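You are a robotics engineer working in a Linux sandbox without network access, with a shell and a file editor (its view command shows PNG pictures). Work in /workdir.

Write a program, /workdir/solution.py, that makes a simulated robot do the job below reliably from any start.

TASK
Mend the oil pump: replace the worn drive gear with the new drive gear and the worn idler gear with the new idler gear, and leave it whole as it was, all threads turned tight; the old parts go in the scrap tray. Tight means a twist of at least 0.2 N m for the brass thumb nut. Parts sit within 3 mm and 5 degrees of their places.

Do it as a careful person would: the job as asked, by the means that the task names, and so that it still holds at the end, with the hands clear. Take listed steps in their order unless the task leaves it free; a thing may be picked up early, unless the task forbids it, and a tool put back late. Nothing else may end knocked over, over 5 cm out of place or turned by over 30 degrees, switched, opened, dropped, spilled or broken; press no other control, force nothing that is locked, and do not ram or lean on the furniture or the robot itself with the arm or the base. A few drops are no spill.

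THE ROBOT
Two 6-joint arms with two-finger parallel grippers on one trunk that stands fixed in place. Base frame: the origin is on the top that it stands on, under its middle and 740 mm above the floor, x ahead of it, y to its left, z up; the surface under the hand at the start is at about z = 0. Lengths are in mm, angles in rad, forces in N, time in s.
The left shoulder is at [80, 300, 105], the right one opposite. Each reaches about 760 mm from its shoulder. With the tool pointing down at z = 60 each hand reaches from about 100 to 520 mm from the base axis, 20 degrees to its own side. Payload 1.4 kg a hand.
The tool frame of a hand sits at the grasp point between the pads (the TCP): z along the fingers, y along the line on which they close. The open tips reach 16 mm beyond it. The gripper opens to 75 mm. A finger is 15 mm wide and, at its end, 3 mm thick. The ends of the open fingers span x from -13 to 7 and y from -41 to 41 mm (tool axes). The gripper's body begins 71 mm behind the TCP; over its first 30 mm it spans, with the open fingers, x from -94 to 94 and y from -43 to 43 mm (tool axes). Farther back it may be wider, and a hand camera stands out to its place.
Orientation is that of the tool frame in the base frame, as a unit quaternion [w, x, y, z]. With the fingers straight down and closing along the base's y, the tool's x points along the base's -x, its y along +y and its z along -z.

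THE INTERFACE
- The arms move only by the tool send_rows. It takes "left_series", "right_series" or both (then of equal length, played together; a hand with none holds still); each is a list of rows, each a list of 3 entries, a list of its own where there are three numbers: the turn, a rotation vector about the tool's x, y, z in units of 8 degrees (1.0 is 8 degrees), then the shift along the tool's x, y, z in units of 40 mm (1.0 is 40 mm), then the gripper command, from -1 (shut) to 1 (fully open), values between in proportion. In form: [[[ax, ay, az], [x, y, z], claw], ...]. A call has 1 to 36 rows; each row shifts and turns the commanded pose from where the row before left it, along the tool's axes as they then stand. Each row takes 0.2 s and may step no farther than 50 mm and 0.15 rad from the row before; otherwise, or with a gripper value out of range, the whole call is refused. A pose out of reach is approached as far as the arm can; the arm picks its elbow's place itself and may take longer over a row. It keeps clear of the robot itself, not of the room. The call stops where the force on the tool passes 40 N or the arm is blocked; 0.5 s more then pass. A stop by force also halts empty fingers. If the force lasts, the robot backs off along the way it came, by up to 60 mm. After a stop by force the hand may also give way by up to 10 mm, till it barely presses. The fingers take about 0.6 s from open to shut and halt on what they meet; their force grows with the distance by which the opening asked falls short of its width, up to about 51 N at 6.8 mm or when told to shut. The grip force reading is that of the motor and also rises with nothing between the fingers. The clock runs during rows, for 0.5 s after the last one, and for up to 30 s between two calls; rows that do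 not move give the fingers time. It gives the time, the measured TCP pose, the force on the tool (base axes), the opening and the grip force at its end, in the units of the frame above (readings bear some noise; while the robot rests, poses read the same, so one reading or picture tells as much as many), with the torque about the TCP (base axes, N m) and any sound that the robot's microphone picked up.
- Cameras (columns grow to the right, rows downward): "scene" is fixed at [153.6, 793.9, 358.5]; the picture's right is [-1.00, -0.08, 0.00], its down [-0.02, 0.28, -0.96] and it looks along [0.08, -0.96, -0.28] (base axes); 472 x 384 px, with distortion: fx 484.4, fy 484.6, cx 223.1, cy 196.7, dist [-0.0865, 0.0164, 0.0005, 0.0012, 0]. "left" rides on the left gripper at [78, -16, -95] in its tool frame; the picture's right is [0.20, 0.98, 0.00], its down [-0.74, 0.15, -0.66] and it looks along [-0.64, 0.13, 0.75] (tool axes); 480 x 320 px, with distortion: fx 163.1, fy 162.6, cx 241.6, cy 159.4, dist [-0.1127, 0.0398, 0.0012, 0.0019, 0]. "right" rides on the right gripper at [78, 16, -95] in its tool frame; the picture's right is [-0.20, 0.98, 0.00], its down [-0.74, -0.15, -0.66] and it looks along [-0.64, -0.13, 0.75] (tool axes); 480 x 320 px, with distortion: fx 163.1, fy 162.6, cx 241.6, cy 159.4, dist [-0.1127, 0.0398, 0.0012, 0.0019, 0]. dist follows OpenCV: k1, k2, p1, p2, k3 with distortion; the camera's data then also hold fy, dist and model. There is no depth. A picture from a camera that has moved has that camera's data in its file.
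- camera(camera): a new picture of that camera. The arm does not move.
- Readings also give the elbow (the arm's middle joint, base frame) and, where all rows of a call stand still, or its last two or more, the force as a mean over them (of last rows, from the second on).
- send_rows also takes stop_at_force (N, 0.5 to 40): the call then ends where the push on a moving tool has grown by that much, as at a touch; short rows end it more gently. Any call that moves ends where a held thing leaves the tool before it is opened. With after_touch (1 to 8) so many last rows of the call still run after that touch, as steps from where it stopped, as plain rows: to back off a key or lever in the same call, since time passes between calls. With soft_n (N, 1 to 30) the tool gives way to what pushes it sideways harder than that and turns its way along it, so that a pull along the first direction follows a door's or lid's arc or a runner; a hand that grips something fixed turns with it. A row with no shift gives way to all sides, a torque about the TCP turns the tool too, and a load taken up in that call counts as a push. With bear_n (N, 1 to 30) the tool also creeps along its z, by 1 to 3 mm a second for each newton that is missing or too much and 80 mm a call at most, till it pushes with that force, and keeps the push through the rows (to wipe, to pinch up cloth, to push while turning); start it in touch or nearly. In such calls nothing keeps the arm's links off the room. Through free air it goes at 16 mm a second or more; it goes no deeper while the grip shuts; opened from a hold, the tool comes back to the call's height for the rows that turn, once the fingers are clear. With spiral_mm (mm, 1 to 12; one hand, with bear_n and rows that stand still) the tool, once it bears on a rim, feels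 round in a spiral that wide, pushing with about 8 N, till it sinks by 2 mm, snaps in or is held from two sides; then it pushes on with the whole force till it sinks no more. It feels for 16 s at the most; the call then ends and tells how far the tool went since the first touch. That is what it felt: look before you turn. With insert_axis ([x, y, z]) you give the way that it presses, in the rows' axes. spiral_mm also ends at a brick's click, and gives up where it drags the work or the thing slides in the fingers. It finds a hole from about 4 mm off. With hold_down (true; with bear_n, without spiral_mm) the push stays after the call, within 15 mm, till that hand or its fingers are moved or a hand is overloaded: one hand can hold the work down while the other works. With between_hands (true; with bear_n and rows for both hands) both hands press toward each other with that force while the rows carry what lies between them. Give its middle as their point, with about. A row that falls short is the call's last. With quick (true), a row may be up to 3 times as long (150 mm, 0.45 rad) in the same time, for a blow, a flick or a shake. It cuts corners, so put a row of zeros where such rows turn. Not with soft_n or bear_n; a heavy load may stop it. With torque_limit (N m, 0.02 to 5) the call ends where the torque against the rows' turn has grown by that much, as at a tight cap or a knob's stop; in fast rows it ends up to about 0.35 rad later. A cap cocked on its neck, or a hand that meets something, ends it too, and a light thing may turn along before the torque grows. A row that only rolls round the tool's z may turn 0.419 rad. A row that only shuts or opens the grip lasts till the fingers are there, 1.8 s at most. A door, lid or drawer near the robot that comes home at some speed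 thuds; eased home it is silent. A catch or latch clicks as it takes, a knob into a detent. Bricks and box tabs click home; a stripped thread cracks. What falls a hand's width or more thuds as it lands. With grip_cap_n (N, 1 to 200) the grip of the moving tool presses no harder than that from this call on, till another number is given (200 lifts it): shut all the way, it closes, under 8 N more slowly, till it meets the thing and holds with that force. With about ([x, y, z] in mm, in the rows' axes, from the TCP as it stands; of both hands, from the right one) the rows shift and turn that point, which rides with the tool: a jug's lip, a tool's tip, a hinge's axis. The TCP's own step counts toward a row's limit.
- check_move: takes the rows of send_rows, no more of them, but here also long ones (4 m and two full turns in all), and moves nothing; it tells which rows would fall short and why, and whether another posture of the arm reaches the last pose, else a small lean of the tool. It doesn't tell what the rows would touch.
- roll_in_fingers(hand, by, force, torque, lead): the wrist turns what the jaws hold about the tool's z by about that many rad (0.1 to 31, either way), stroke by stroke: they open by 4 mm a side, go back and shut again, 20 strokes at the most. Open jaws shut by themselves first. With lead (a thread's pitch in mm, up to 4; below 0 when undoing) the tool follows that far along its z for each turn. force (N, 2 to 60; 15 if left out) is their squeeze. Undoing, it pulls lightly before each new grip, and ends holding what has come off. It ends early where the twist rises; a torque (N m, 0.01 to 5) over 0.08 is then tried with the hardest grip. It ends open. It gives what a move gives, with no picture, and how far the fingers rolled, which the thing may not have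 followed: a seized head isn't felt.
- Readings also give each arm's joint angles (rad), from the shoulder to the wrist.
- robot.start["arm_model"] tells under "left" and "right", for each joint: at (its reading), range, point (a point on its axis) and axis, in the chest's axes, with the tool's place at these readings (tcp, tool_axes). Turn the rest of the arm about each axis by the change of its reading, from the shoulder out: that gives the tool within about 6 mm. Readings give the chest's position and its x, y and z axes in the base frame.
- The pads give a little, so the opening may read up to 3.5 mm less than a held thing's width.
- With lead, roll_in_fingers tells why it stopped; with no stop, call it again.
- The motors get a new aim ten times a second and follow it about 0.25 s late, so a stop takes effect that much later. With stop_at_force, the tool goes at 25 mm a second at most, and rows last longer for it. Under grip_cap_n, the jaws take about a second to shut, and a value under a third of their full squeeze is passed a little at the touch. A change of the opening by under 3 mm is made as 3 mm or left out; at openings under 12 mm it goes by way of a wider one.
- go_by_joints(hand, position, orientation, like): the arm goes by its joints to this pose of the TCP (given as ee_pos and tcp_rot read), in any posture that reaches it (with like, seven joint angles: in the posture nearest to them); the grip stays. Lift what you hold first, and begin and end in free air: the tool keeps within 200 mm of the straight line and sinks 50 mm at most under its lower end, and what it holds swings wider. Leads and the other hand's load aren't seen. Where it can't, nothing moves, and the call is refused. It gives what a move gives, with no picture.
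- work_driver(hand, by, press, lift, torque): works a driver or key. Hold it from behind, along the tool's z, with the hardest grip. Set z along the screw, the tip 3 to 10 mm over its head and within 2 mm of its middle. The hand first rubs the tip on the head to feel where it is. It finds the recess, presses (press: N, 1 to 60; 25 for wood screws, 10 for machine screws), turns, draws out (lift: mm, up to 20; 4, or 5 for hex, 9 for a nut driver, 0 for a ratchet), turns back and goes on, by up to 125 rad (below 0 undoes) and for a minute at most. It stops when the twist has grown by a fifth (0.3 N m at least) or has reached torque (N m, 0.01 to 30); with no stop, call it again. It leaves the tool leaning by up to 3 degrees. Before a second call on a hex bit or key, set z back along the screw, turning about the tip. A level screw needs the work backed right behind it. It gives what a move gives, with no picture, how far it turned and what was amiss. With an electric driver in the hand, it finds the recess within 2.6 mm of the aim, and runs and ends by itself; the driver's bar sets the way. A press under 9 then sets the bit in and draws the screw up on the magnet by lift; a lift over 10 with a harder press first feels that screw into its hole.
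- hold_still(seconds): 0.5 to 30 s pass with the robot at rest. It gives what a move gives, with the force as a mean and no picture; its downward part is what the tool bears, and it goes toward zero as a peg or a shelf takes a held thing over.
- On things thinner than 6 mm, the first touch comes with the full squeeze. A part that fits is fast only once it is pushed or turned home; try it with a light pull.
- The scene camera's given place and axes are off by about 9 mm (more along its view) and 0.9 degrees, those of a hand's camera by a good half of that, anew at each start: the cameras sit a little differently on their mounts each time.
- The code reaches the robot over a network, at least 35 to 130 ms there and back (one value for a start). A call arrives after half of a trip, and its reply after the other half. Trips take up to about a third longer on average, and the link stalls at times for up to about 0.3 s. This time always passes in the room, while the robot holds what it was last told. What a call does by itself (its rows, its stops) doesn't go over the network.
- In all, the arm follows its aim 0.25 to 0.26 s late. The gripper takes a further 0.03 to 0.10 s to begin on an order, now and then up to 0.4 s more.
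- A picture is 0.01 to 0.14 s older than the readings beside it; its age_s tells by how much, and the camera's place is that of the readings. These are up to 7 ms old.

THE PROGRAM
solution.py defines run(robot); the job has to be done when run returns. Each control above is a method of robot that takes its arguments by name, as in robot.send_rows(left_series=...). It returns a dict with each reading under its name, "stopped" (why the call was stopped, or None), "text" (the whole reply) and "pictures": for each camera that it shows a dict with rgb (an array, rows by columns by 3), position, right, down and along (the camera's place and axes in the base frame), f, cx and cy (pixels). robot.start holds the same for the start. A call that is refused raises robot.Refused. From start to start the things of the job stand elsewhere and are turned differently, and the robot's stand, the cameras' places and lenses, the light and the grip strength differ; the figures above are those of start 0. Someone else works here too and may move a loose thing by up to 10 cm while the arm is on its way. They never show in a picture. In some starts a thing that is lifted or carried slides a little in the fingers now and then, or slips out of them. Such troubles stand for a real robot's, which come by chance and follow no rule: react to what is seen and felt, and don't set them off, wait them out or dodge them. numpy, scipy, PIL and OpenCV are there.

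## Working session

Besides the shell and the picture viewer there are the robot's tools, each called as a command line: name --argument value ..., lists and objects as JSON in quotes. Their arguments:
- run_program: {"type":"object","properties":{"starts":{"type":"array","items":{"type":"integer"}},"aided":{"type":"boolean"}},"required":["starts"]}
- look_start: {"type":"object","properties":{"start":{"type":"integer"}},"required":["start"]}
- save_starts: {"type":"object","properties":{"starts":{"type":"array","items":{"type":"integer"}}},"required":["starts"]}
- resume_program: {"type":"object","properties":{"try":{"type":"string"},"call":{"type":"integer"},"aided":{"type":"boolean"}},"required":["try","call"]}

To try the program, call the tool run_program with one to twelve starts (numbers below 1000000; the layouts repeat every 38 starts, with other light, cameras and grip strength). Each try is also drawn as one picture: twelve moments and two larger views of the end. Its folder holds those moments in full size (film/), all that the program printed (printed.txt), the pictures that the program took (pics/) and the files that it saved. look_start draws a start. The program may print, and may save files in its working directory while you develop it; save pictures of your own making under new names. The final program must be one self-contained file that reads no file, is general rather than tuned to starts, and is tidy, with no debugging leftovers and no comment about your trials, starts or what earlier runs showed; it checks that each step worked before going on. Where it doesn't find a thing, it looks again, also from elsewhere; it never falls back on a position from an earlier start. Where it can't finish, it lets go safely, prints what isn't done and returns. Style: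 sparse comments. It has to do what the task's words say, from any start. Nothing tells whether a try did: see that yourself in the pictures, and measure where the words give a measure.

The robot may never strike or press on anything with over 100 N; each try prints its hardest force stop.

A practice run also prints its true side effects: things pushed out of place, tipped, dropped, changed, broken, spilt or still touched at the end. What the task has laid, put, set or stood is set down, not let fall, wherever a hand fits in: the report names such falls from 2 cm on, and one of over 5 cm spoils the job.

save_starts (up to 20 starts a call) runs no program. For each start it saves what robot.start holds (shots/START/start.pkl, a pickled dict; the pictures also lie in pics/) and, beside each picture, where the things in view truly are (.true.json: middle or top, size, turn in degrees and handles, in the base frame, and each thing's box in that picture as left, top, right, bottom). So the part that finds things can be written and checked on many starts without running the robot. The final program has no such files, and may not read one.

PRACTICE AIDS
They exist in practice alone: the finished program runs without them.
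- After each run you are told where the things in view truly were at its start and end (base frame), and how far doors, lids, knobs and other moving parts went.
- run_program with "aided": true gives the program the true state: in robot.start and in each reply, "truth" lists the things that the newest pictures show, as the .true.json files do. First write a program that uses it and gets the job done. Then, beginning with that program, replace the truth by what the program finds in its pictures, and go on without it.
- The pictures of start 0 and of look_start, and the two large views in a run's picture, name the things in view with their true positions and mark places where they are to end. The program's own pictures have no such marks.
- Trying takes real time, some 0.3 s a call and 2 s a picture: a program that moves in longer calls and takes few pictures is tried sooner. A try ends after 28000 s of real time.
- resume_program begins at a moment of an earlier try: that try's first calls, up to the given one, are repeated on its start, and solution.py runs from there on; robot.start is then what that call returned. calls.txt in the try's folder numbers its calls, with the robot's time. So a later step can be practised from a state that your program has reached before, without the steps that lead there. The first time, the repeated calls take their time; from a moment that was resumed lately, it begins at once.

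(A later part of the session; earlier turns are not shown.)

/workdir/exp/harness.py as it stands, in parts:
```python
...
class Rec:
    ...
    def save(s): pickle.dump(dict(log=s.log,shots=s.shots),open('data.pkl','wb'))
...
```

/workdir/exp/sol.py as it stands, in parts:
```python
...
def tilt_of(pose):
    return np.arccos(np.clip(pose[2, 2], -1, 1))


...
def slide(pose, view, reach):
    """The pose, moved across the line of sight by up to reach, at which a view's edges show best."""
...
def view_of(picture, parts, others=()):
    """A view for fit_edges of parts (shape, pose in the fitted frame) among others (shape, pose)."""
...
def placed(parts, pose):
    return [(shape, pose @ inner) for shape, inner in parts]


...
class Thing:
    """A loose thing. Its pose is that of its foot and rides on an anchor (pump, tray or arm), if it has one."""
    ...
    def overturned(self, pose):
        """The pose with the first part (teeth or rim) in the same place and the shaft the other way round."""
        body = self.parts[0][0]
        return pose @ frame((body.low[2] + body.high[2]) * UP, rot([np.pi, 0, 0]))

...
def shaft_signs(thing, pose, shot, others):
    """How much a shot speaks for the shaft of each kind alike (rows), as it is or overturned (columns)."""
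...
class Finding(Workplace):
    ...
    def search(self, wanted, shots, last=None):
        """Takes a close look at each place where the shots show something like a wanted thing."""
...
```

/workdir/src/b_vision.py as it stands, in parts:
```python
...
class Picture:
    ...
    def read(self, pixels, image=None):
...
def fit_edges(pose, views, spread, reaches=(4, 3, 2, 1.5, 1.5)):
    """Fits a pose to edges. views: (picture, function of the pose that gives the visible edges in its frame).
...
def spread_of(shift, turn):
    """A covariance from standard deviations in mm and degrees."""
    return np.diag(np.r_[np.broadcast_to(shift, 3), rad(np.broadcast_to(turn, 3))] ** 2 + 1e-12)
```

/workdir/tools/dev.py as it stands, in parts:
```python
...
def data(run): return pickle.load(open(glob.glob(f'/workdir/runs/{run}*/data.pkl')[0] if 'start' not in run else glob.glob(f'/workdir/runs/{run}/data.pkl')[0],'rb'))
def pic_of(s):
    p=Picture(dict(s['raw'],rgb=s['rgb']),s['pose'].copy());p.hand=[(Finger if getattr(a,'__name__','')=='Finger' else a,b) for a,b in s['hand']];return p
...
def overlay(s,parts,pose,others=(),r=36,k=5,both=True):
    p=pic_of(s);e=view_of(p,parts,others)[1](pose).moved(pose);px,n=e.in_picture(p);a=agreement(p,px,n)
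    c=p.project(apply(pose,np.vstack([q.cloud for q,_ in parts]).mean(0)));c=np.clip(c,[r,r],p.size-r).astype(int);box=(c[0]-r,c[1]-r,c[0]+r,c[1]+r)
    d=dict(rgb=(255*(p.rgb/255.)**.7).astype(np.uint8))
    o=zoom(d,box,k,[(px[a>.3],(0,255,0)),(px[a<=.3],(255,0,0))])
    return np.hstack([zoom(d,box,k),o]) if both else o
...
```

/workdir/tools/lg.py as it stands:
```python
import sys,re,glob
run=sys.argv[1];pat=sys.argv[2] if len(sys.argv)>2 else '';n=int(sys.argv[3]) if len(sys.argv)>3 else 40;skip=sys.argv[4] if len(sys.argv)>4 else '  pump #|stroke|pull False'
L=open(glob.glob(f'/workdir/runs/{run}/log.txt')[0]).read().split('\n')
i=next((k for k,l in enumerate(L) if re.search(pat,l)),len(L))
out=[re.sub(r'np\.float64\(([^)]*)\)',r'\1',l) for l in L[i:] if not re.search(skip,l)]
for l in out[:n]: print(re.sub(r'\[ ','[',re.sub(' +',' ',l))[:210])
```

View /workdir/runs/039_start20/film.png

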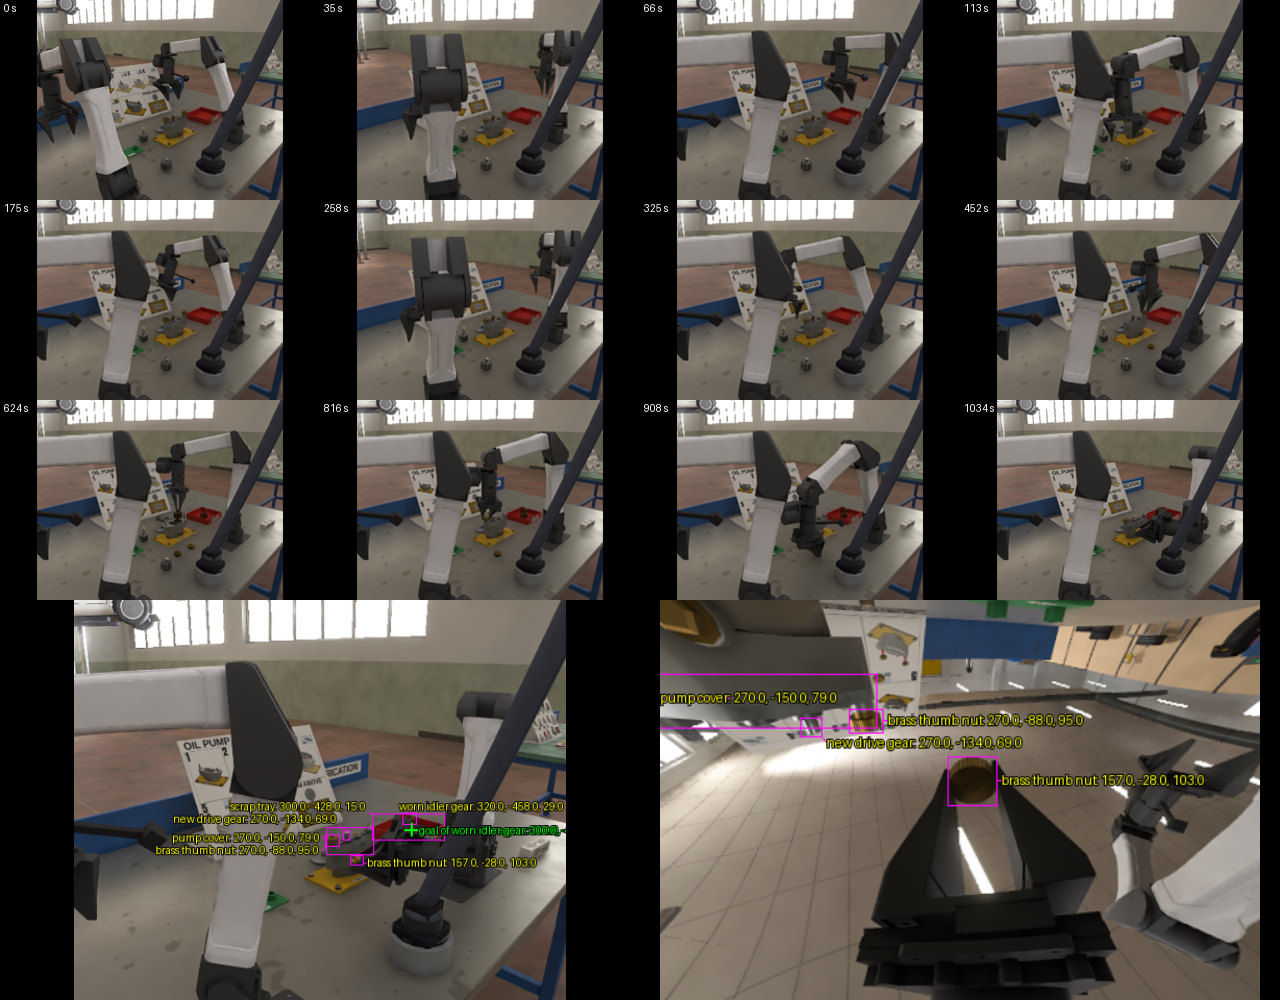

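```bash
cd /workdir && cat src/f_search.py | sed -n 120,240p; cat tools/dev.py
```

```text
        return ((outside < 0) - 2.0 * (outside > 0) * (outside < 36)) * (x < 90)

    share = np.nan_to_num(3 * in_all(shots, 0, texture)).clip(0, 1) * (BENCH[..., 0] > 130)
    return matches(share, pattern, rad(np.arange(-45, 46, 3)))[:1]


def survey_pump(arms, shots):
    """Finds the pump in the shots and learns the arms' errors from it."""

    def attempt(pose):
        survey = Survey(arms, pose)
        survey.publish()
        size = [len(view_of(shot.refresh(), CLOSED)[1](pose)) / norm(shot.eye - pose[:3, 3]) for shot in shots]
        return survey, sum(max(survey.sight(shots[i], CLOSED) - 0.45, 0) for i in np.argsort(size)[::-1])

    for pose in slabs(shots, 8, yellow, 99, 188):
        tries = [attempt(pose @ upright([0, 0, 0], turn)) for turn in (0, np.pi)]
        survey, score = max(tries, key=lambda pair: pair[1])
        if score > 0.4:
            survey.publish()
            for shot in shots:
                shot.refresh()
            return survey
    return None


def fit_resting(pose, view, doubt):
    """Fits a thing that rests on something level, its place known to about doubt."""
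    tipped, turn = abs(pose[2, 2]) < 0.997, min(1.5 * doubt, 5)
    spread = spread_of([doubt, doubt, min(doubt, 3)], [0.5 + 1.5 * tipped, 0.5 + 1.5 * tipped, turn])
    spread[3:, 3:] += tipped * np.outer(pose[:3, 2], pose[:3, 2]) * rad(turn) ** 2
    if doubt > 3:
        pose = slide(pose, view, 2.5 * doubt)
    return fit_edges(pose, [view], spread, (3, 2.5, 2, 1.5, 1.5))


def attitudes(thing, tilts):
    """Axes that a thing may have at these tilts, some degrees apart."""
    spins = {"nut": [0.0], "cover": rad(np.arange(0, 360, 12))}.get(thing.kind, np.arange(3) * TOOTH / 3)
    for tilt in rad(tilts):
        count = max(round((16 if thing.kind == "cover" else 26) * np.sin(tilt)), 1)
        for yaw, own in itertools.product(np.arange(count) * 2 * np.pi / count, spins):
            yield spin(yaw) @ rot([0, tilt, 0]) @ spin(own)


def heat(picture, edges, span):
    """The likeness of edges for each shift by up to span pixels, spread a little to allow for the camera's error."""
    if len(edges) < 10:
        return np.zeros((1, 1), np.float32)
    pixels, normals = edges.in_picture(picture)
    corner = pixels.round().min(0)
    columns, rows = (pixels.round() - corner).astype(int).T
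    pattern = np.zeros((rows.max() + 1, columns.max() + 1, 2), np.float32)
    pattern[rows, columns] = doubled(normals) / max(len(edges), 40)
    patch = cv2.warpAffine(picture.grain, np.c_[np.eye(2), span - corner], np.add(pattern.shape[1::-1], 2 * span))
    result = cv2.matchTemplate(patch, pattern, cv2.TM_CCORR)
    for loss in (0.0, 0.01, 0.01, 0.02, 0.02, 0.02, 0.02, 0.02):
        result = np.maximum(result, cv2.dilate(result, None) - loss)
    return result


def fit_in_all(pose, views):
    """Fits one attitude to several views, each of which may show the place a little differently. A pose for each."""
    poses = [slide(pose, view, 8) for view in views]
    for turn, reaches in ((6, (3, 2.5)), (4, (2.5, 2)), (2, (2, 1.5)), (0.1, (1.5,))):
        spread = spread_of(2.5, turn)
        fits = [fit_edges(pose, [view], spread, reaches) for pose, view in zip(poses, views)]
        weights = [inv(inv(fit.information + inv(spread))[3:, 3:]) for fit in fits]
        mean = np.linalg.solve(sum(weights), sum(w @ gap(poses[0], fit.pose)[3:] for w, fit in zip(weights, fits)))
        poses = [frame(fit.pose[:3, 3], rot(mean) @ poses[0][:3, :3]) for fit in fits]
    return poses


def joint_likeness(poses, views):
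    split = norm(np.ptp([pose[:2, 3] for pose in poses], axis=0))
    return np.mean(list(map(likeness, poses, views))) - 0.01 * max(split - 14, 0)


def recognise(thing, place, shots, others, tilts, rivals):
    """The poses, one for each shot, at which a thing resting near a place, clear of rivals, explains the shots best."""
    parts, depth = placed(thing.parts, frame(-thing.middle)), 28 if place[2] > 20 else 4
    offsets = grid(np.arange(-26, 27, 2), np.arange(-26, 27, 2), np.arange(-depth, depth + 1, 4)).reshape(-1, 3)
    shifts = [shot.project(place + 15 * UP + offsets) - shot.project(place + 15 * UP) for shot in shots]
    odds = -0.004 * norm(offsets[:, :2], axis=1) - sum(norm((place + offsets - at)[:, :2], axis=1) < 22 for at in rivals)
    tries = []
    for axes in attitudes(thing, tilts):
        pose = thing.resting(place, axes) @ frame(thing.middle)
        score = odds + sum(shot.read(shift + 45, heat(shot, view_of(shot, parts)[1](pose).moved(pose), 45))
                           for shot, shift in zip(shots, shifts))
        tries.append((score.max(), shifted(pose, offsets[score.argmax()])))
    views = [view_of(shot, parts, others) for shot in shots]
    fits = [fit_in_all(guess, views) for _, guess in sorted(tries, key=lambda pair: -pair[0])[:8]]
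    return [pose @ frame(-thing.middle) for pose in max(fits, key=lambda poses: joint_likeness(poses, views))]


def shaft_signs(thing, pose, shot, others):
    """How much a shot speaks for the shaft of each kind alike (rows), as it is or overturned (columns)."""
    others, signs = others + placed(thing.parts[:1], pose), np.zeros((2, 2))
    kinds = GEARS.values() if thing.kind in GEARS else [thing.parts] * 2
    for (i, parts), (j, at) in itertools.product(enumerate(kinds), enumerate((pose, thing.overturned(pose)))):
        edges = view_of(shot, parts[1:], others)[1](at).moved(at) if parts[1:] else ()
        if len(edges):
            signs[i, j] = (agreement(shot, *edges.in_picture(shot)) - 0.25).sum() / 100
    return signs


def speak_against(signs, margin):
    return signs[:, 1].max() > signs[:, 0].max() + margin


def judge(thing, poses, shots, others):
    """How sure it is that the shots show a thing at these poses: (likeness to spare, thing, pose, shaft signs)."""
    signs = sum(shaft_signs(thing, pose, shot, others) for pose, shot in zip(poses, shots))
    if speak_against(signs, 0.1):
        poses, signs = list(map(thing.overturned, poses)), signs[:, ::-1]
    doubt = min(signs.max() - signs[int(thing.kind == "idler"), 0], 0.1)
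    core = np.c_[disc(9)[::4], np.full(12, thing.middle[2])]
    hue = np.mean([shot.read(shot.project(apply(pose, core)), thing.hue(shot)) for pose, shot in zip(poses, shots)])
    doubt += 0.1 * (abs(poses[0][2, 2]) < 0.99) + 0.5 * max(0.7 - hue, 0)
    like = joint_likeness(poses, [view_of(shot, thing.parts, others) for shot in shots])
    return like - thing.like - 0.02 - doubt, thing, poses[-1], signs
import sys;sys.path.insert(0,'/workdir/tools')
import vt,pickle,glob,json
from vt import sheet,load,zoom,qR,ortho,circ
for f in sorted(glob.glob('/workdir/src/*.py')): exec(compile(open(f).read(),f,'exec'))
np.set_printoptions(precision=2,suppress=True,linewidth=190)
DEG=np.array([1,1,1,57.296,57.296,57.296])
sys.path.insert(0,'/workdir/exp')
def data(run): return pickle.load(open(glob.glob(f'/workdir/runs/{run}*/data.pkl')[0] if 'start' not in run else glob.glob(f'/workdir/runs/{run}/data.pkl')[0],'rb'))
def pic_of(s):
    p=Picture(dict(s['raw'],rgb=s['rgb']),s['pose'].copy());p.hand=[(Finger if getattr(a,'__name__','')=='Finger' else a,b) for a,b in s['hand']];return p
def crop(s,centre,r=60,k=3,pts=()):
    p=pic_of(s);c=p.project(centre)
    c=np.clip(c,[r,r],p.size-r)
    return zoom(dict(rgb=p.rgb),(c[0]-r,c[1]-r,c[0]+r,c[1]+r),k,[(p.project(P),col) for P,col in pts])
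class _R:
    def __init__(s,st): s.start=st
def survey(run):
    import sol
    d=data(run);old,T=pickle.load(open(glob.glob(f'/workdir/runs/{run}/arms.pkl')[0],'rb'))
    arms={}
    for s,o in old.items():
        a=Arm.__new__(Arm);a.__dict__.update(o.__dict__);c=Chain.__new__(Chain);c.__dict__.update(o.chain.__dict__);a.chain=c;arms[s]=a
    shots=[]
    for s in d['shots']:
        a=arms[s['side']];a.q,a.width=s['q'],s['width']
        p=Shot(dict(s['raw'],rgb=s['rgb']),s['pose']).taken(a);o=arms['left' if s['side']=='right' else 'right']
        p.robot=np.vstack([a.links(a.q),o.links(o.solve(pointing([250 if o.side=='right' else 200,o.chain.foot[1],160],0,-.1)))]);shots.append(p)
    return arms,shots,{k[0]:v for k,v in T.items()}
RUNS=sorted(p.split('/')[-1] for p in glob.glob('/workdir/runs/02[89]_*'))
def ready(run):
    arms,shots,T=survey(run)
    for p in shots: p.free=p.uncovered(np.vstack([p.robot,carried(p.tool,hand_balls(p.width))]))
    S=survey_pump(list(arms.values()),shots)
    return arms,shots,T,S
def top(a,lo,hi,marks=(),k=2):
    im=np.nan_to_num((a-lo)/(hi-lo)).clip(0,1)*255
    im=np.dstack([im]*3) if im.ndim==2 else im
    im=cv2.resize(im.astype(np.uint8),None,fx=k,fy=k,interpolation=cv2.INTER_NEAREST)
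    for (x,y),col in marks: cv2.circle(im,(int(((y-BENCH[0,0,1])/CELL+.5)*k),int(((x-BENCH[0,0,0])/CELL+.5)*k)),7*k,col,1)
    return np.ascontiguousarray(im[::-1,::-1])
def overlay(s,parts,pose,others=(),r=36,k=5,both=True):
    p=pic_of(s);e=view_of(p,parts,others)[1](pose).moved(pose);px,n=e.in_picture(p);a=agreement(p,px,n)
    c=p.project(apply(pose,np.vstack([q.cloud for q,_ in parts]).mean(0)));c=np.clip(c,[r,r],p.size-r).astype(int);box=(c[0]-r,c[1]-r,c[0]+r,c[1]+r)
    d=dict(rgb=(255*(p.rgb/255.)**.7).astype(np.uint8))
    o=zoom(d,box,k,[(px[a>.3],(0,255,0)),(px[a<=.3],(255,0,0))])
    return np.hstack([zoom(d,box,k),o]) if both else o
def context(s,*skip):
    o=list(POLE)+(placed(PUMP,s['pump']) if s['pump'] is not None else [])
    for n,k,pose,lost,anc in s['things']:
        if not lost and n not in skip: o+=placed(KINDS[k].parts,pose)
    return o
```

```bash
cd /workdir && python3 tools/lg.py 039_start7 "STEP screw" 200 "stroke" | cut -c1-230 | head -70
```

```text
[319 581] STEP screw a thumb nut tight
[319 581] choose thumb nut ('right', 0.39, 0.0, 27.0, 0, 0) 0.7s
[322 588] sight #80 thumb nut 0.96 [285. -194. -7.2 -0.3 0.1 -152.5] d [1.1 1. -1.2] T[293.0, -187.0] z0.0 y-103.0 t0
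[325 590] sight #81 thumb nut 0.96 [283.7 -193.8 -5.8 -0.4 0.1 -152.6] d [-1.2 0.2 1.5] T[293.0, -187.0] z0.0 y-103.0 t0
[327 592] sight #82 thumb nut 0.92 [282.4 -193.5 18.7 0.4 -0.1 -48.3] d [-1.4 0.3 24.5] T[293.0, -187.0] z0.0 y-103.0 t0
[327 592] PRINT Trying to screw a thumb nut tight: the thumb nut is the other way round
[329 596] choose thumb nut None 4.2s
[329 596] choose thumb nut None 4.6s
[329 596] choose thumb nut ('right', 0.39, 0.8, 27.0, 0, 0) 5.0s
[332 614] sight #83 thumb nut 0.60 [283.5 -194.1 21. 0.4 -0.1 -43. ] d [1.1 -0.6 2.3] T[293.0, -187.0] z0.0 y-103.0 t0
[335 617] sight #84 thumb nut 0.55 [282.8 -194.8 21. 0.5 -0.1 -45.4] d [-0.7 -0.7 -0. ] T[293.0, -187.0] z0.0 y-103.0 t0
[337 619] sight #85 thumb nut 0.31 [282.8 -194.8 21. 0.5 -0.1 -45.4] d [0. 0. 0.] T[293.0, -187.0] z0.0 y-103.0 t0
[337 619] PRINT Trying to screw a thumb nut tight: the thumb nut is not where it was
[360 662] judge #92 thumb nut [284. -196. 0.] 2 0.2s spare 0.43 [0.94 0.94 0.93] [284. -197. 6.] tilt 5 [0.11 0.12 0.11 0.12]
[360 662] FOUND [('thumb nut', array([284., -197., 6.]), 5, 'NoneType', 'T[293.0, -187.0] z0.0 y-103.0 t0')]
[360 662] choose thumb nut ('right', 1.18, 0.0, 27.0, 0, 0) 0.5s
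[363 670] sight #93 thumb nut 0.96 [282.2 -193. -5.2 4.9 0.9 -0.2] d [-0.6 4.3 -0.9] T[293.0, -187.0] z0.0 y-103.0 t0
[366 673] sight #94 thumb nut 0.95 [281.8 -192.7 -4.8 4.6 1. 0. ] d [-0.4 0.3 0.3] T[293.0, -187.0] z0.0 y-103.0 t0
[368 675] sight #95 thumb nut 0.96 [281.5 -193.4 -3.1 3.7 0.6 -0.1] d [-0.3 -0.7 1.7] T[293.0, -187.0] z0.0 y-103.0 t0
[369 676] closed thumb nut 26.7 [1.2 1. -0.9]
[371 678] held #96 0.78 [0.8 0.5 18.7] d [0.1 -0.2 0.1 -0. 0. 0. ] at [282.2 -193.9 31.7 4. 0.8 -0.1] w 26.7 T[293.0, -188.0] z35.0 y-104.0 t1
[373 685] pump #97 0.73 [-0.7 -1.4 -0.2 -0.5 -0.2 -0.1]
[373 685] held #97 0.92 [0.5 0.5 18.9] d [-0.3 -0.1 0.2 0. 0.2 -0. ] at [162.2 -45.3 120.3 -0.3 0.7 108.9] w 26.7 T[169.0, -40.0] z121.0 y6.0 t4
[376 687] pump #98 0.74 [0. 0.2 -0.1 -0. -0.1 0. ]
[376 687] held #98 0.92 [0.5 0.5 19. ] d [0. 0.1 0.1 0.1 -0. -0. ] at [164. -42.4 105.8 -0.1 -0.1 109.3] w 26.7 T[171.0, -37.0] z107.0 y6.0 t4
[380 693] press [-1.6 -0.4 6.1 0.3 -0.1 110.8] [-0.4 0.3 6.2]
[382 700] press [-1.2 -2.4 13.8 0.1 0.3 -94.7] [-1.2 -1.1 -2.3]
[382 700] pull True 119.9 [-1.2 -1.1 -2.3]
[385 709] pump #99 0.71 [0. -0.3 -0.2 -0.1 -0. -0. ]
[385 709] held #99 0.93 [0.4 0.5 19. ] d [-0.1 -0. 0. 0. -0. -0. ] at [164.1 -41. 107.8 0. -0.3 109. ] w 26.7 T[170.0, -36.0] z108.0 y4.0 t5
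[395 722] press [-0.5 -1. 6. 0.1 -0.1 110.8] [-1.1 0.2 6.9]
[397 730] press [-0.6 -3.1 6. 0. -0.1 -94.4] [-2.4 -1. -15.6]
[397 730] pull False 112.2 [-2.4 -1. -15.6]
[421 815] STOP right [138.6 -50.8 108.7 -5.8 -1.1 12. ] [-0.1 -0.3 0.2] [-0.04, -0.01, -0.01] right joints allow a turn about the tool's z of: [1.047, -3.142] | stopped in row 13 (right hand): the held thing le
[421 815] PRINT Trying to screw a thumb nut tight: the right arm was stopped: stopped in row 13 (right hand): the held thing left the tool; the commanded pose is now the measured one
[428 833] pump #100 0.84 [2.3 -2. -1.5 0. -0.3 -0.2]
[431 836] pump #101 0.86 [0. 0.8 -0.3 0.2 -0.1 0. ]
[433 838] pump #102 0.83 [-0.2 -0.1 -0.2 0. -0.1 -0.1]
[434 839] closed thumb nut 26.4 [-0.2 0.1 0.6]
[440 853] tighten True [0.0, 0.01, -0.12, 0.21, -0.2, 0.6, 0.03, -0.04]
[440 853] STEP screw a thumb nut tight
[440 853] choose thumb nut ('right', 1.18, 0.0, 27.0, 0, 0) 0.5s
[445 870] sight #103 thumb nut 0.95 [328.5 -126.3 -6.2 -0.4 -0.3 -97.5] d [-0.5 -1. -3.4] T[337.0, -118.0] z0.0 y-68.0 t0
[448 872] sight #104 thumb nut 0.96 [328.4 -126.4 -6. -0.3 -0.3 -97.3] d [-0.2 -0.1 0.2] T[337.0, -118.0] z0.0 y-68.0 t0
[450 875] sight #105 thumb nut 0.95 [327.5 -127.4 19. 0.4 0.3 -1.1] d [-0.9 -1.1 25. ] T[337.0, -118.0] z0.0 y-68.0 t0
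[450 875] PRINT Trying to screw a thumb nut tight: the thumb nut is the other way round
[452 879] choose thumb nut None 2.9s
[452 879] choose thumb nut None 3.1s
[452 879] choose thumb nut None 2.8s
[452 879] choose thumb nut None 3.1s
[452 879] choose thumb nut ('right', 0.79, 0.8, 27.0, 0, 0) 3.3s
[455 898] sight #106 thumb nut 0.50 [328.5 -125.8 20. 0.4 0.3 1.2] d [1. 1.6 1. ] T[337.0, -118.0] z0.0 y-68.0 t0
[458 900] sight #107 thumb nut 0.60 [328.6 -125.7 17.7 0.4 0.3 -0.8] d [0.2 0.2 -2.3] T[337.0, -118.0] z0.0 y-68.0 t0
[460 903] sight #108 thumb nut 0.43 [328.6 -125.7 17.7 0.4 0.3 -0.8] d [0. 0. 0.] T[337.0, -118.0] z0.0 y-68.0 t0
[460 903] PRINT Trying to screw a thumb nut tight: the thumb nut is not where it was
[483 950] judge #115 thumb nut [328. -128. 0.] 2 0.2s spare 0.44 [0.93 0.95 0.95] [331. -130. 6.] tilt 5 [0.09 0.08 0.09 0.08]
[483 950] FOUND [('thumb nut', array([331., -130., 6.]), 5, 'NoneType', 'T[337.0, -118.0] z0.0 y-68.0 t0')]
[483 950] choose thumb nut ('right', 1.96, 0.0, 27.0, 0, 0) 0.5s
[486 958] sight #116 thumb nut 0.97 [326.5 -127.5 -4.6 4.2 2.6 0.3] d [-3.6 2.9 -0.9] T[337.0, -118.0] z0.0 y-68.0 t0
[489 961] sight #117 thumb nut 0.96 [325.5 -126.4 -5.2 3.8 2.8 0.7] d [-1. 1.2 -0.5] T[337.0, -118.0] z0.0 y-68.0 t0
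[491 964] sight #118 thumb nut 0.93 [325.3 -126.7 -3.8 3.2 2.3 0.7] d [-0.1 -0.3 1.4] T[337.0, -118.0] z0.0 y-68.0 t0
[492 965] closed thumb nut 26.4 [-0.8 0.3 -0.2]
[494 967] held #119 0.76 0.74 0.72 0.73 [-1.4 0.6 19.6] d [0.2 -0.3 0.4 -0.1 0.3 -0. ] at [326.6 -126.8 31.5 3.1 2.6 0.7] w 26.4 T[337.0, -118.0] z36.0 y-68.0 t0
[496 971] pump #120 0.73 [-1. 0.4 1.1 0.3 0.2 0.1]
[496 971] held #120 0.93 [-1.7 0.5 19.6] d [-0.3 -0.1 -0. 0. 0.3 -0. ] at [160.3 -170.6 119.5 0. 0.1 43.7] w 26.4 T[169.0, -167.0] z122.0 y-25.0 t4
[499 974] pump #121 0.74 [0. 0.1 0.2 0.1 -0. -0. ]
[499 974] held #121 0.91 [-1.7 0.5 19.7] d [-0. -0. 0.1 0. 0.2 -0. ] at [163.2 -165.1 107.4 -0.3 -0.2 43.8] w 26.4 T[172.0, -161.0] z110.0 y-25.0 t4
[505 982] press [-1.7 0.2 4.3 0.6 -0.5 45.7] [-2.5 3. 6.3]
[507 989] press [-0.7 -3.8 3.8 0.2 0.1 -159.8] [-3.4 -0.4 -14.4]
[507 989] pull False 110.7 [-3.4 -0.4 -14.4]
```

```bash
cd /workdir && cat src/b_vision.py | sed -n 1,92p; grep -n "def agreement" -B3 -A22 src/b_vision.py; cat > /tmp/t3.py <<'EOF'
exec(open('/workdir/tools/dev.py').read())
import sys
rows=[]
for run,idx in (('039_start7',[80,81,82]),('039_start20',[112,113,114])):
    d=data(run)
    for i in idx:
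        s=d['shots'][i];p=pic_of(s)
        nxt=d['shots'][i+1 if i not in (82,114) else i]
        t=Thing('n','nut',yellow)
        c=[x for x in nxt['things'] if x[1]=='nut' and x[4]!='Survey']
        pose=min((x[2] for x in c),key=lambda q:norm(q[:3,3]-s['tool'][:3,3]))
        pose=fit_edges(pose,[view_of(p,NUT)],spread_of(2,1)).pose
        print(run,i,shaft_signs(t,pose,p,[])[0])
        rows.append(np.hstack([overlay(s,NUT[1:],pose,placed(NUT[:1],pose),r=30,k=4),overlay(s,NUT[1:],t.overturned(pose),placed(NUT[:1],pose),r=30,k=4,both=False)]))
im=np.hstack([np.vstack(rows[:3]),np.vstack(rows[3:])])
from PIL import Image;Image.fromarray(im).save('/workdir/view/a.png')
EOF
python3 /tmp/t3.py
```

```text
# ---------------------------------------------------------------- pictures and edge fitting

ANY, BRASS, YELLOW_IN, YELLOW_OUT, DARK_IN, RED_IN = range(6)


class Picture:
    """A picture as three maps (light, yellow, red) with its lens and the camera's pose."""

    def __init__(self, raw, pose=None):
        self.rgb = np.asarray(raw["rgb"])
        r, g, b = np.moveaxis(self.rgb.astype(np.float32), 2, 0)
        total = r + g + b + 30
        self.maps = np.dstack([2 * np.sqrt(total / 300), 2 * (r + g - 2 * b) / total, 3 * (r - g) / total])
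        self.focal = np.array([raw["f"], raw.get("fy", raw["f"])], float)
        self.centre = np.array([raw["cx"], raw["cy"]], float)
        self.dist = np.array(raw.get("dist", [0] * 5), float)
        self.size = np.array(self.rgb.shape[1::-1])
        if pose is None:
            u, _, v = np.linalg.svd(np.array([raw["right"], raw["down"], raw["along"]]).T)
            pose = frame(raw["position"], u @ v)
        self.pose = pose
        self.hand = []

    @property
    def eye(self):
        return self.pose[:3, 3]

    @cached_property
    def grain(self):
        """The direction across the edge at each pixel, as a doubled angle; short where the picture is plain."""
        down, right = np.gradient(cv2.GaussianBlur(self.maps, (0, 0), 0.6), axis=(0, 1))
        xx, yy, xy = (right * right).sum(2), (down * down).sum(2), (right * down).sum(2)
        return np.dstack([xx - yy, 2 * xy]) / (xx + yy + 3 * np.percentile(xx + yy, 30) + 0.01 ** 2)[..., None]

    def project(self, points):
        """Pixels of points; those behind the camera or far to its side land outside the picture."""
        local = (np.asarray(points, float) - self.eye) @ self.pose[:3, :3]
        depth = np.maximum(local[..., 2], 1e-3)
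        x, y = local[..., 0] / depth, local[..., 1] / depth
        k1, k2, p1, p2 = self.dist[:4]
        r = np.minimum(x * x + y * y, 4.0)
        s = 1 + k1 * r + k2 * r * r
        bent = np.stack([x * s + 2 * p1 * x * y + p2 * r + 2 * p2 * np.minimum(x * x, 4),
                         y * s + 2 * p2 * x * y + p1 * r + 2 * p1 * np.minimum(y * y, 4)], -1)
        pixels = bent * self.focal + self.centre
        return np.where((local[..., 2:] > 5) & (np.abs(x) + np.abs(y) < 5)[..., None], pixels, -999.0)

    def rays(self, pixels):
        lens = np.array([[self.focal[0], 0, self.centre[0]], [0, self.focal[1], self.centre[1]], [0, 0, 1]])
        flat = cv2.undistortPointsIter(np.asarray(pixels, float).reshape(-1, 1, 2), lens, self.dist, None, None,
                                       (3, 30, 1e-7)).reshape(-1, 2)
        return np.c_[flat, np.ones(len(flat))] @ self.pose[:3, :3].T

    def on_level(self, pixels, z):
        rays = self.rays(pixels)
        return self.eye + rays * ((z - self.eye[2]) / np.minimum(rays[:, 2], -1e-3))[:, None]

    def shows(self, pixels, border=3):
        return ((pixels > border) & (pixels < self.size - 1 - border)).all(-1)

    def read(self, pixels, image=None):
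        image = self.maps if image is None else image
        flat = np.asarray(pixels, np.float32).reshape(-1, 2)
        rows = -(-len(flat) // 1024)
        padded = np.zeros((rows * 1024, 2), np.float32)
        padded[:len(flat)] = flat
        values = cv2.remap(image, padded.reshape(rows, 1024, 2), None, cv2.INTER_LINEAR,
                           borderMode=cv2.BORDER_REPLICATE)
        return values.reshape(rows * 1024, -1)[:len(flat)].reshape(np.shape(pixels)[:-1] + image.shape[2:])

    def uncovered(self, balls):
        """A map that is 1 where none of the balls (centre, radius) shows."""
        pixels = grid(np.arange(1.5, self.size[1], 4), np.arange(1.5, self.size[0], 4))[..., ::-1]
        centres = balls[:, :3] - self.eye
        reach = (centres ** 2).sum(1) - balls[:, 3] ** 2
        covered = (unit(self.rays(pixels)) @ centres[reach > 0].T > np.sqrt(reach[reach > 0])).any(1)
        free = cv2.erode((~covered).reshape(pixels.shape[:2]).astype(np.float32), np.ones((3, 3)))
        return cv2.resize(free, tuple(self.size))


class Edges:
    """Points on edges, each with the edge's direction (inside to its left) and its kind."""

    def __init__(self, points, along, outward, kind):
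        self.points, self.along, self.outward = (np.asarray(a, float) for a in (points, along, outward))
        self.kind = np.broadcast_to(kind, len(self.points))

    @staticmethod
    def join(parts):
        return Edges(*(np.concatenate([getattr(p, key) for p in parts])
                       for key in ("points", "along", "outward", "kind")))
195-    return np.c_[x * x - y * y, 2 * x * y]
196-
197-
198:def agreement(picture, pixels, normals):
199-    return (picture.read(pixels, picture.grain) * doubled(normals)).sum(-1) * picture.shows(pixels)
200-
201-
202-def likeness(pose, view):
203-    """How well a picture's edges run along those of a view: near 0 by chance, 1 at best."""
204-    edges = view[1](pose).moved(pose)
205-    return agreement(view[0], *edges.in_picture(view[0])).sum() / max(len(edges), 40) if len(edges) else 0.0
206-
207-
208-def slide(pose, view, reach):
209-    """The pose, moved across the line of sight by up to reach, at which a view's edges show best."""
210-    picture, edges = view[0], view[1](pose).moved(pose)
211-    if len(edges) < 10:
212-        return pose
213-    edges = edges[::1 + len(edges) // 300]
214-    pixels, normals = edges.in_picture(picture)
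215-    middle = edges.points.mean(0)
216-    centre, depth = picture.project(middle), (middle - picture.eye) @ picture.pose[:3, 2]
217-    span = int(reach * picture.focal[0] / depth) + 1
218-    steps = np.linspace(-span, span, min(2 * span + 1, 41))
219-    shifts = np.array(list(itertools.product(steps, steps)))
220-    at, across = pixels + shifts[:, None], normals * (0.6 + steps[1] - steps[0])
039_start7 80 [0.   0.11]Traceback (most recent call last):
  File "/tmp/t3.py", line 14, in <module>
    rows.append(np.hstack([overlay(s,NUT[1:],pose,placed(NUT[:1],pose),r=30,k=4),overlay(s,NUT[1:],t.overturned(pose),placed(NUT[:1],pose),r=30,k=4,both=False)]))
                           ~~~~~~~^^^^^^^^^^^^^^^^^^^^^^^^^^^^^^^^^^^^^^^^^^^^^^
  File "<string>", line 42, in overlay
  File "/workdir/src/b_vision.py", line 199, in agreement
    return (picture.read(pixels, picture.grain) * doubled(normals)).sum(-1) * picture.shows(pixels)
            ~~~~~~~~~~~~^^^^^^^^^^^^^^^^^^^^^^^
  File "/workdir/src/b_vision.py", line 68, in read
    values = cv2.remap(image, padded.reshape(rows, 1024, 2), None, cv2.INTER_LINEAR,
                       borderMode=cv2.BORDER_REPLICATE)
cv2.error: OpenCV(4.12.0) /io/opencv/modules/imgproc/src/imgwarp.cpp:1703: error: (-215:Assertion failed) !_map1.empty() in function 'remap'
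```

View /workdir/view/a.png

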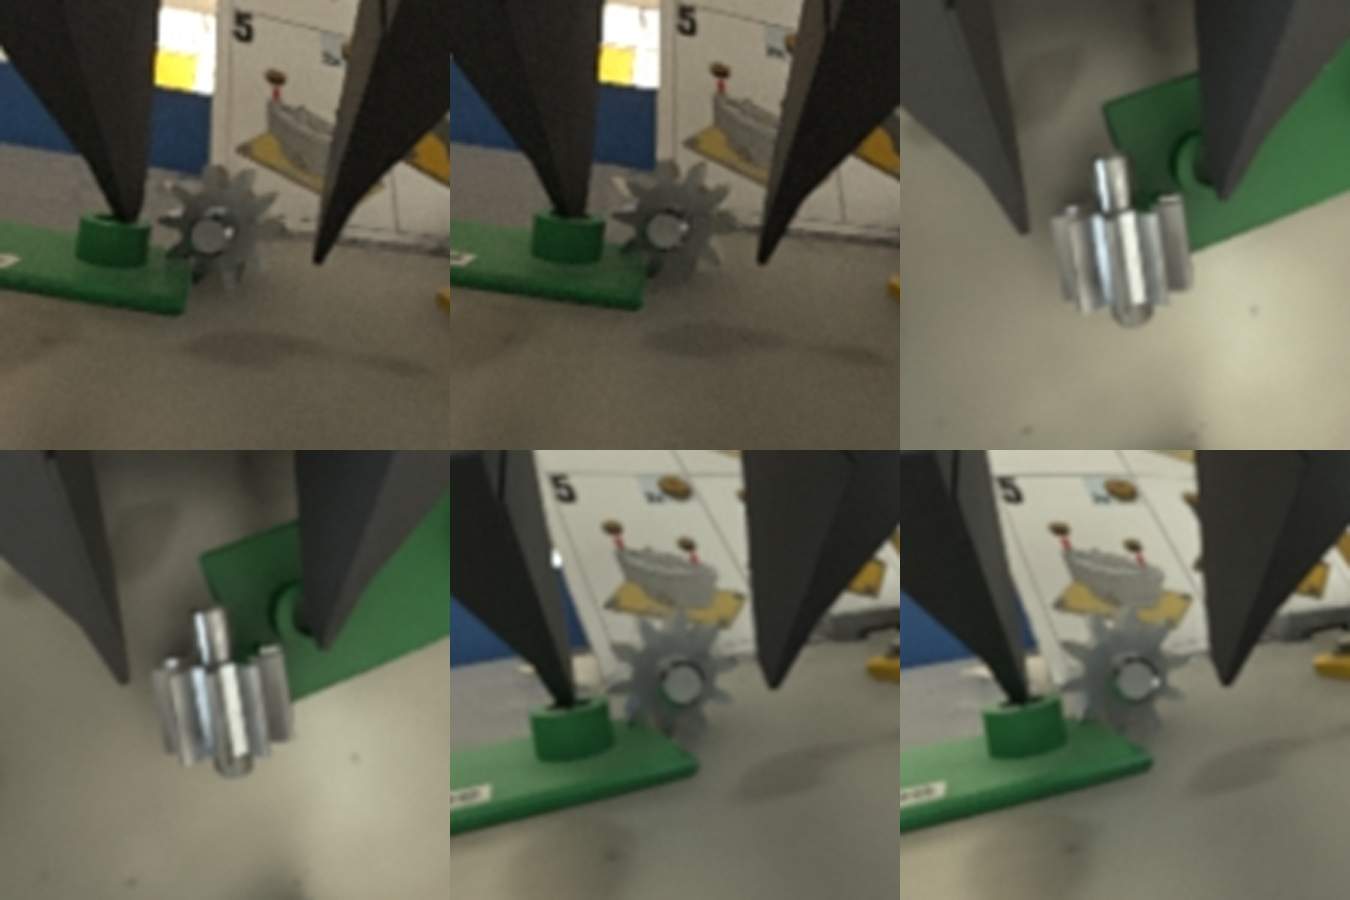

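```bash
cd /workdir && sed -i 's/overlay(s,NUT\[1:\],pose,placed(NUT\[:1\],pose),r=30,k=4)/overlay(s,NUT,pose,r=30,k=4)/' /tmp/t3.py && python3 /tmp/t3.py
```

```text
039_start7 80 [0.   0.11]
039_start7 81 [0.   0.03]
039_start7 82 [0.   0.08]
039_start20 112 [ 0.02 -0.19]
039_start20 113 [0. 0.]Traceback (most recent call last):
  File "/tmp/t3.py", line 14, in <module>
    rows.append(np.hstack([overlay(s,NUT,pose,r=30,k=4),overlay(s,NUT[1:],t.overturned(pose),placed(NUT[:1],pose),r=30,k=4,both=False)]))
                           ~~~~~~~^^^^^^^^^^^^^^^^^^^^^
  File "<string>", line 42, in overlay
  File "/workdir/src/b_vision.py", line 199, in agreement
    return (picture.read(pixels, picture.grain) * doubled(normals)).sum(-1) * picture.shows(pixels)
            ~~~~~~~~~~~~^^^^^^^^^^^^^^^^^^^^^^^
  File "/workdir/src/b_vision.py", line 68, in read
    values = cv2.remap(image, padded.reshape(rows, 1024, 2), None, cv2.INTER_LINEAR,
                       borderMode=cv2.BORDER_REPLICATE)
cv2.error: OpenCV(4.12.0) /io/opencv/modules/imgproc/src/imgwarp.cpp:1703: error: (-215:Assertion failed) !_map1.empty() in function 'remap'
```

View /workdir/view/a.png

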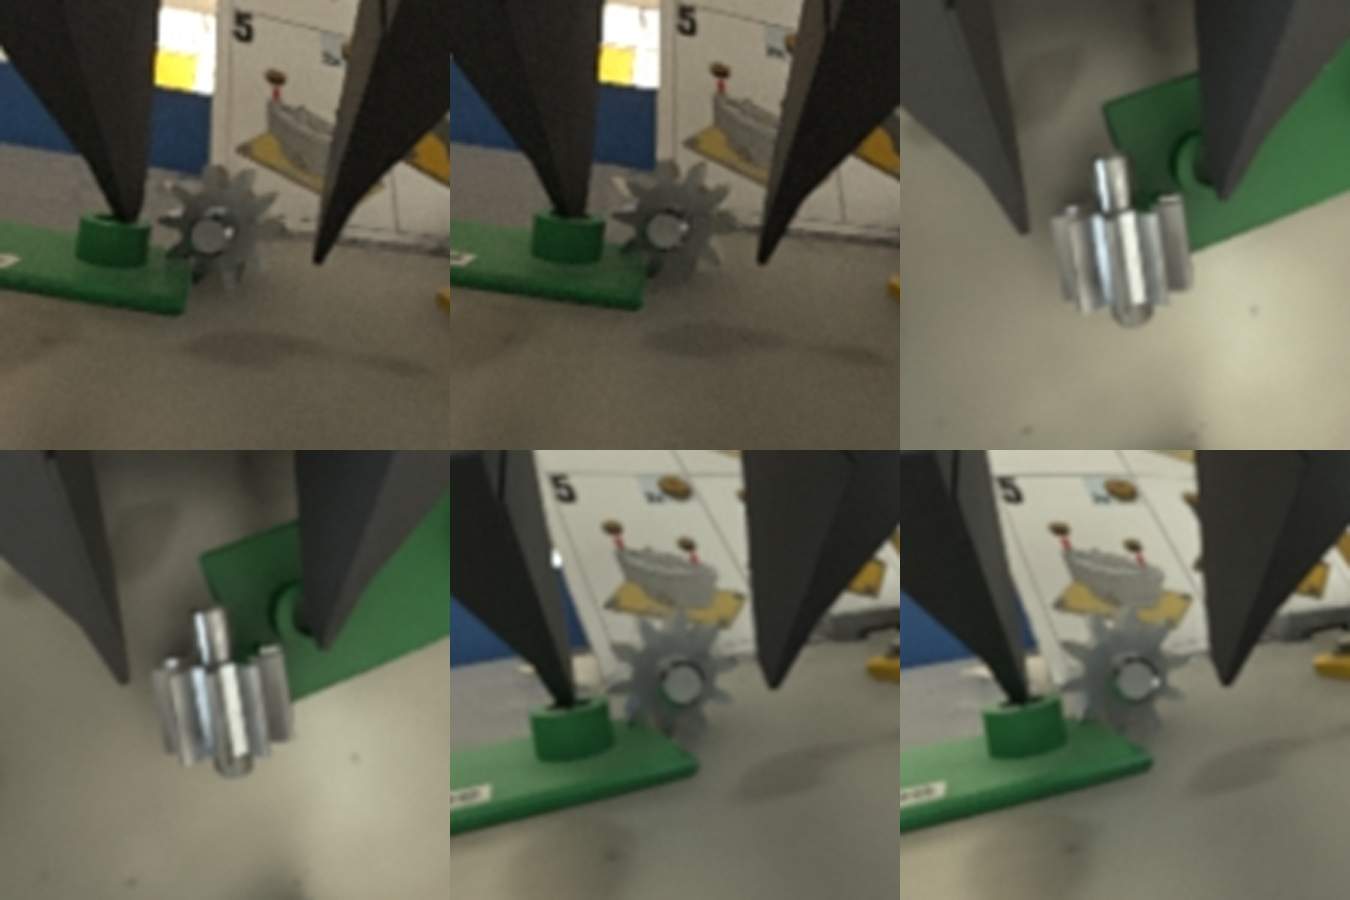

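```bash
cd /workdir && cat > /tmp/t3.py <<'EOF'
exec(open('/workdir/tools/dev.py').read())
rows=[]
for run,idx in (('039_start7',[80,81,82]),('039_start20',[112,113,114])):
    d=data(run)
    for i in idx:
        s=d['shots'][i];p=pic_of(s)
        t=Thing('n','nut',yellow)
        c=[x for x in s['things'] if x[1]=='nut' and x[4]!='Survey']
        pose=min((x[2] for x in c),key=lambda q:norm(q[:3,3]-s['tool'][:3,3]))
        pose=fit_edges(slide(pose,view_of(p,NUT),5),[view_of(p,NUT)],spread_of(2,1)).pose
        print(run,i,shaft_signs(t,pose,p,[])[0])
        rows.append(np.hstack([overlay(s,NUT,pose,r=30,k=4),overlay(s,NUT[1:],t.overturned(pose),placed(NUT[:1],pose),r=30,k=4,both=False)]))
im=np.hstack([np.vstack(rows[:3]),np.vstack(rows[3:])])
from PIL import Image;Image.fromarray(im).save('/workdir/view/a.png')
EOF
python3 /tmp/t3.py
```

```text
039_start7 80 [0.  0.1]
039_start7 81 [0.   0.03]
039_start7 82 [0.   0.08]
039_start20 112 [0.   0.11]
039_start20 113 [ 0.   -0.01]
039_start20 114 [0.   0.05]
```

View /workdir/view/a.png

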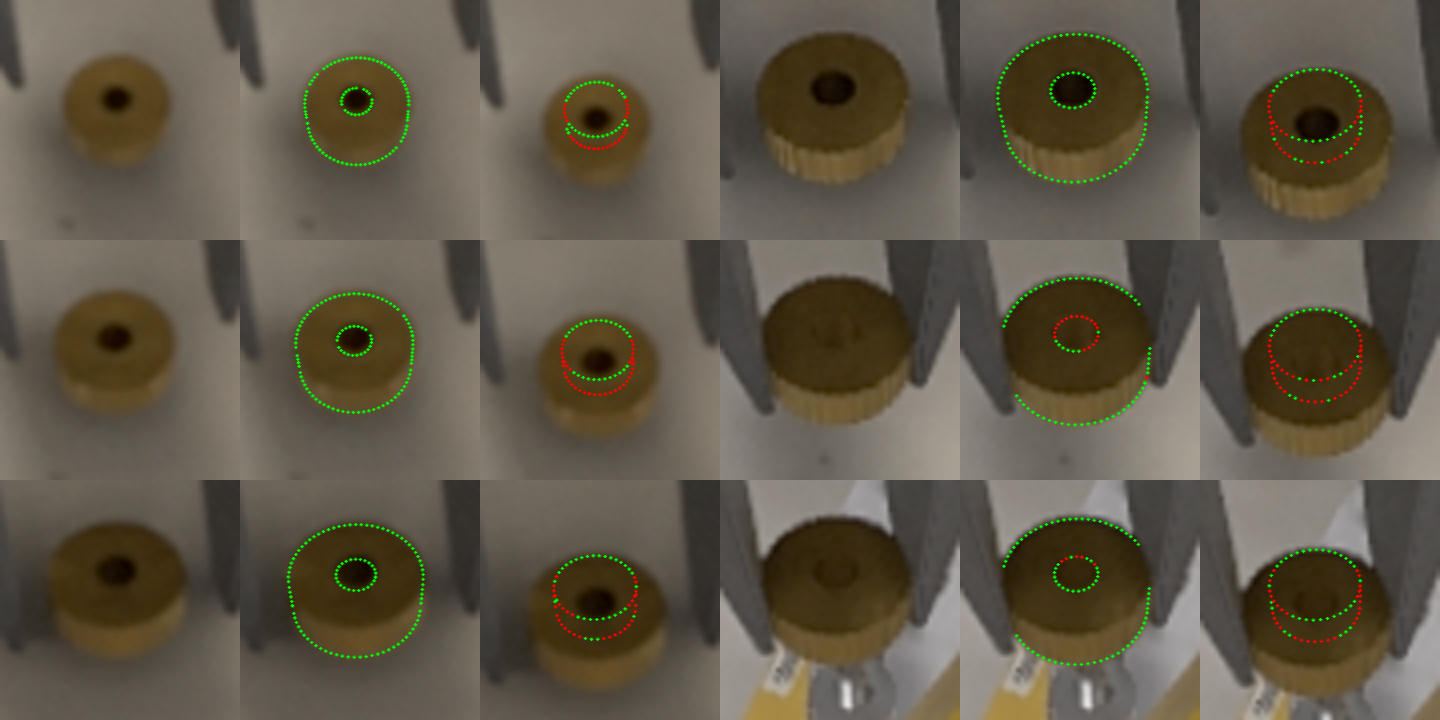

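```bash
cd /workdir && cat > /tmp/t4.py <<'EOF'
exec(open('/workdir/tools/dev.py').read())
import re
items=[]
for run in sorted(glob.glob('/workdir/runs/03[4789]_start*')):
    try: lines=open(run+'/log.txt').read().split('\n')
    except: continue
    want=[]
    for l in lines:
        m=re.search(r'(sight|held) #(\d+) (thumb nut)?.* T\[.*\] z(-?[\d.]+) y.* t(\d+)$',l)
        if m and (m[3] or m[1]=='held'): want.append((int(m[2]),m[1],int(m[5])))
    if not want: continue
    d=data(run.split('/')[-1])
    t=Thing('n','nut',yellow)
    for i,kind,tilt in want:
        s=d['shots'][i]
        c=[x for x in s['things'] if x[1]=='nut' and (x[4]=='Arm' if kind=='held' else x[4] in('NoneType','Thing'))]
        if not c: continue
        x=min(c,key=lambda x:norm(x[2][:3,3]-s['tool'][:3,3]));pose=x[2]
        if norm(pose[:3,3]-s['tool'][:3,3])>90: continue
        p=pic_of(s)
        if abs(np.degrees(tilt_of(pose))-tilt)>abs(np.degrees(tilt_of(t.overturned(pose)))-tilt): pose=t.overturned(pose)
        if abs(np.degrees(tilt_of(pose))-tilt)>15 or 70<tilt<110: continue
        items.append((run[-11:],i,kind,tilt,dict(raw=s['raw'],rgb=s['rgb'],pose=s['pose'],hand=s['hand']),pose))
    del d
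pickle.dump(items,open('/tmp/nuts.pkl','wb'))
print(len(items),sum(i[3]>90 for i in items))
EOF
python3 /tmp/t4.py
```

```text
304 4
```

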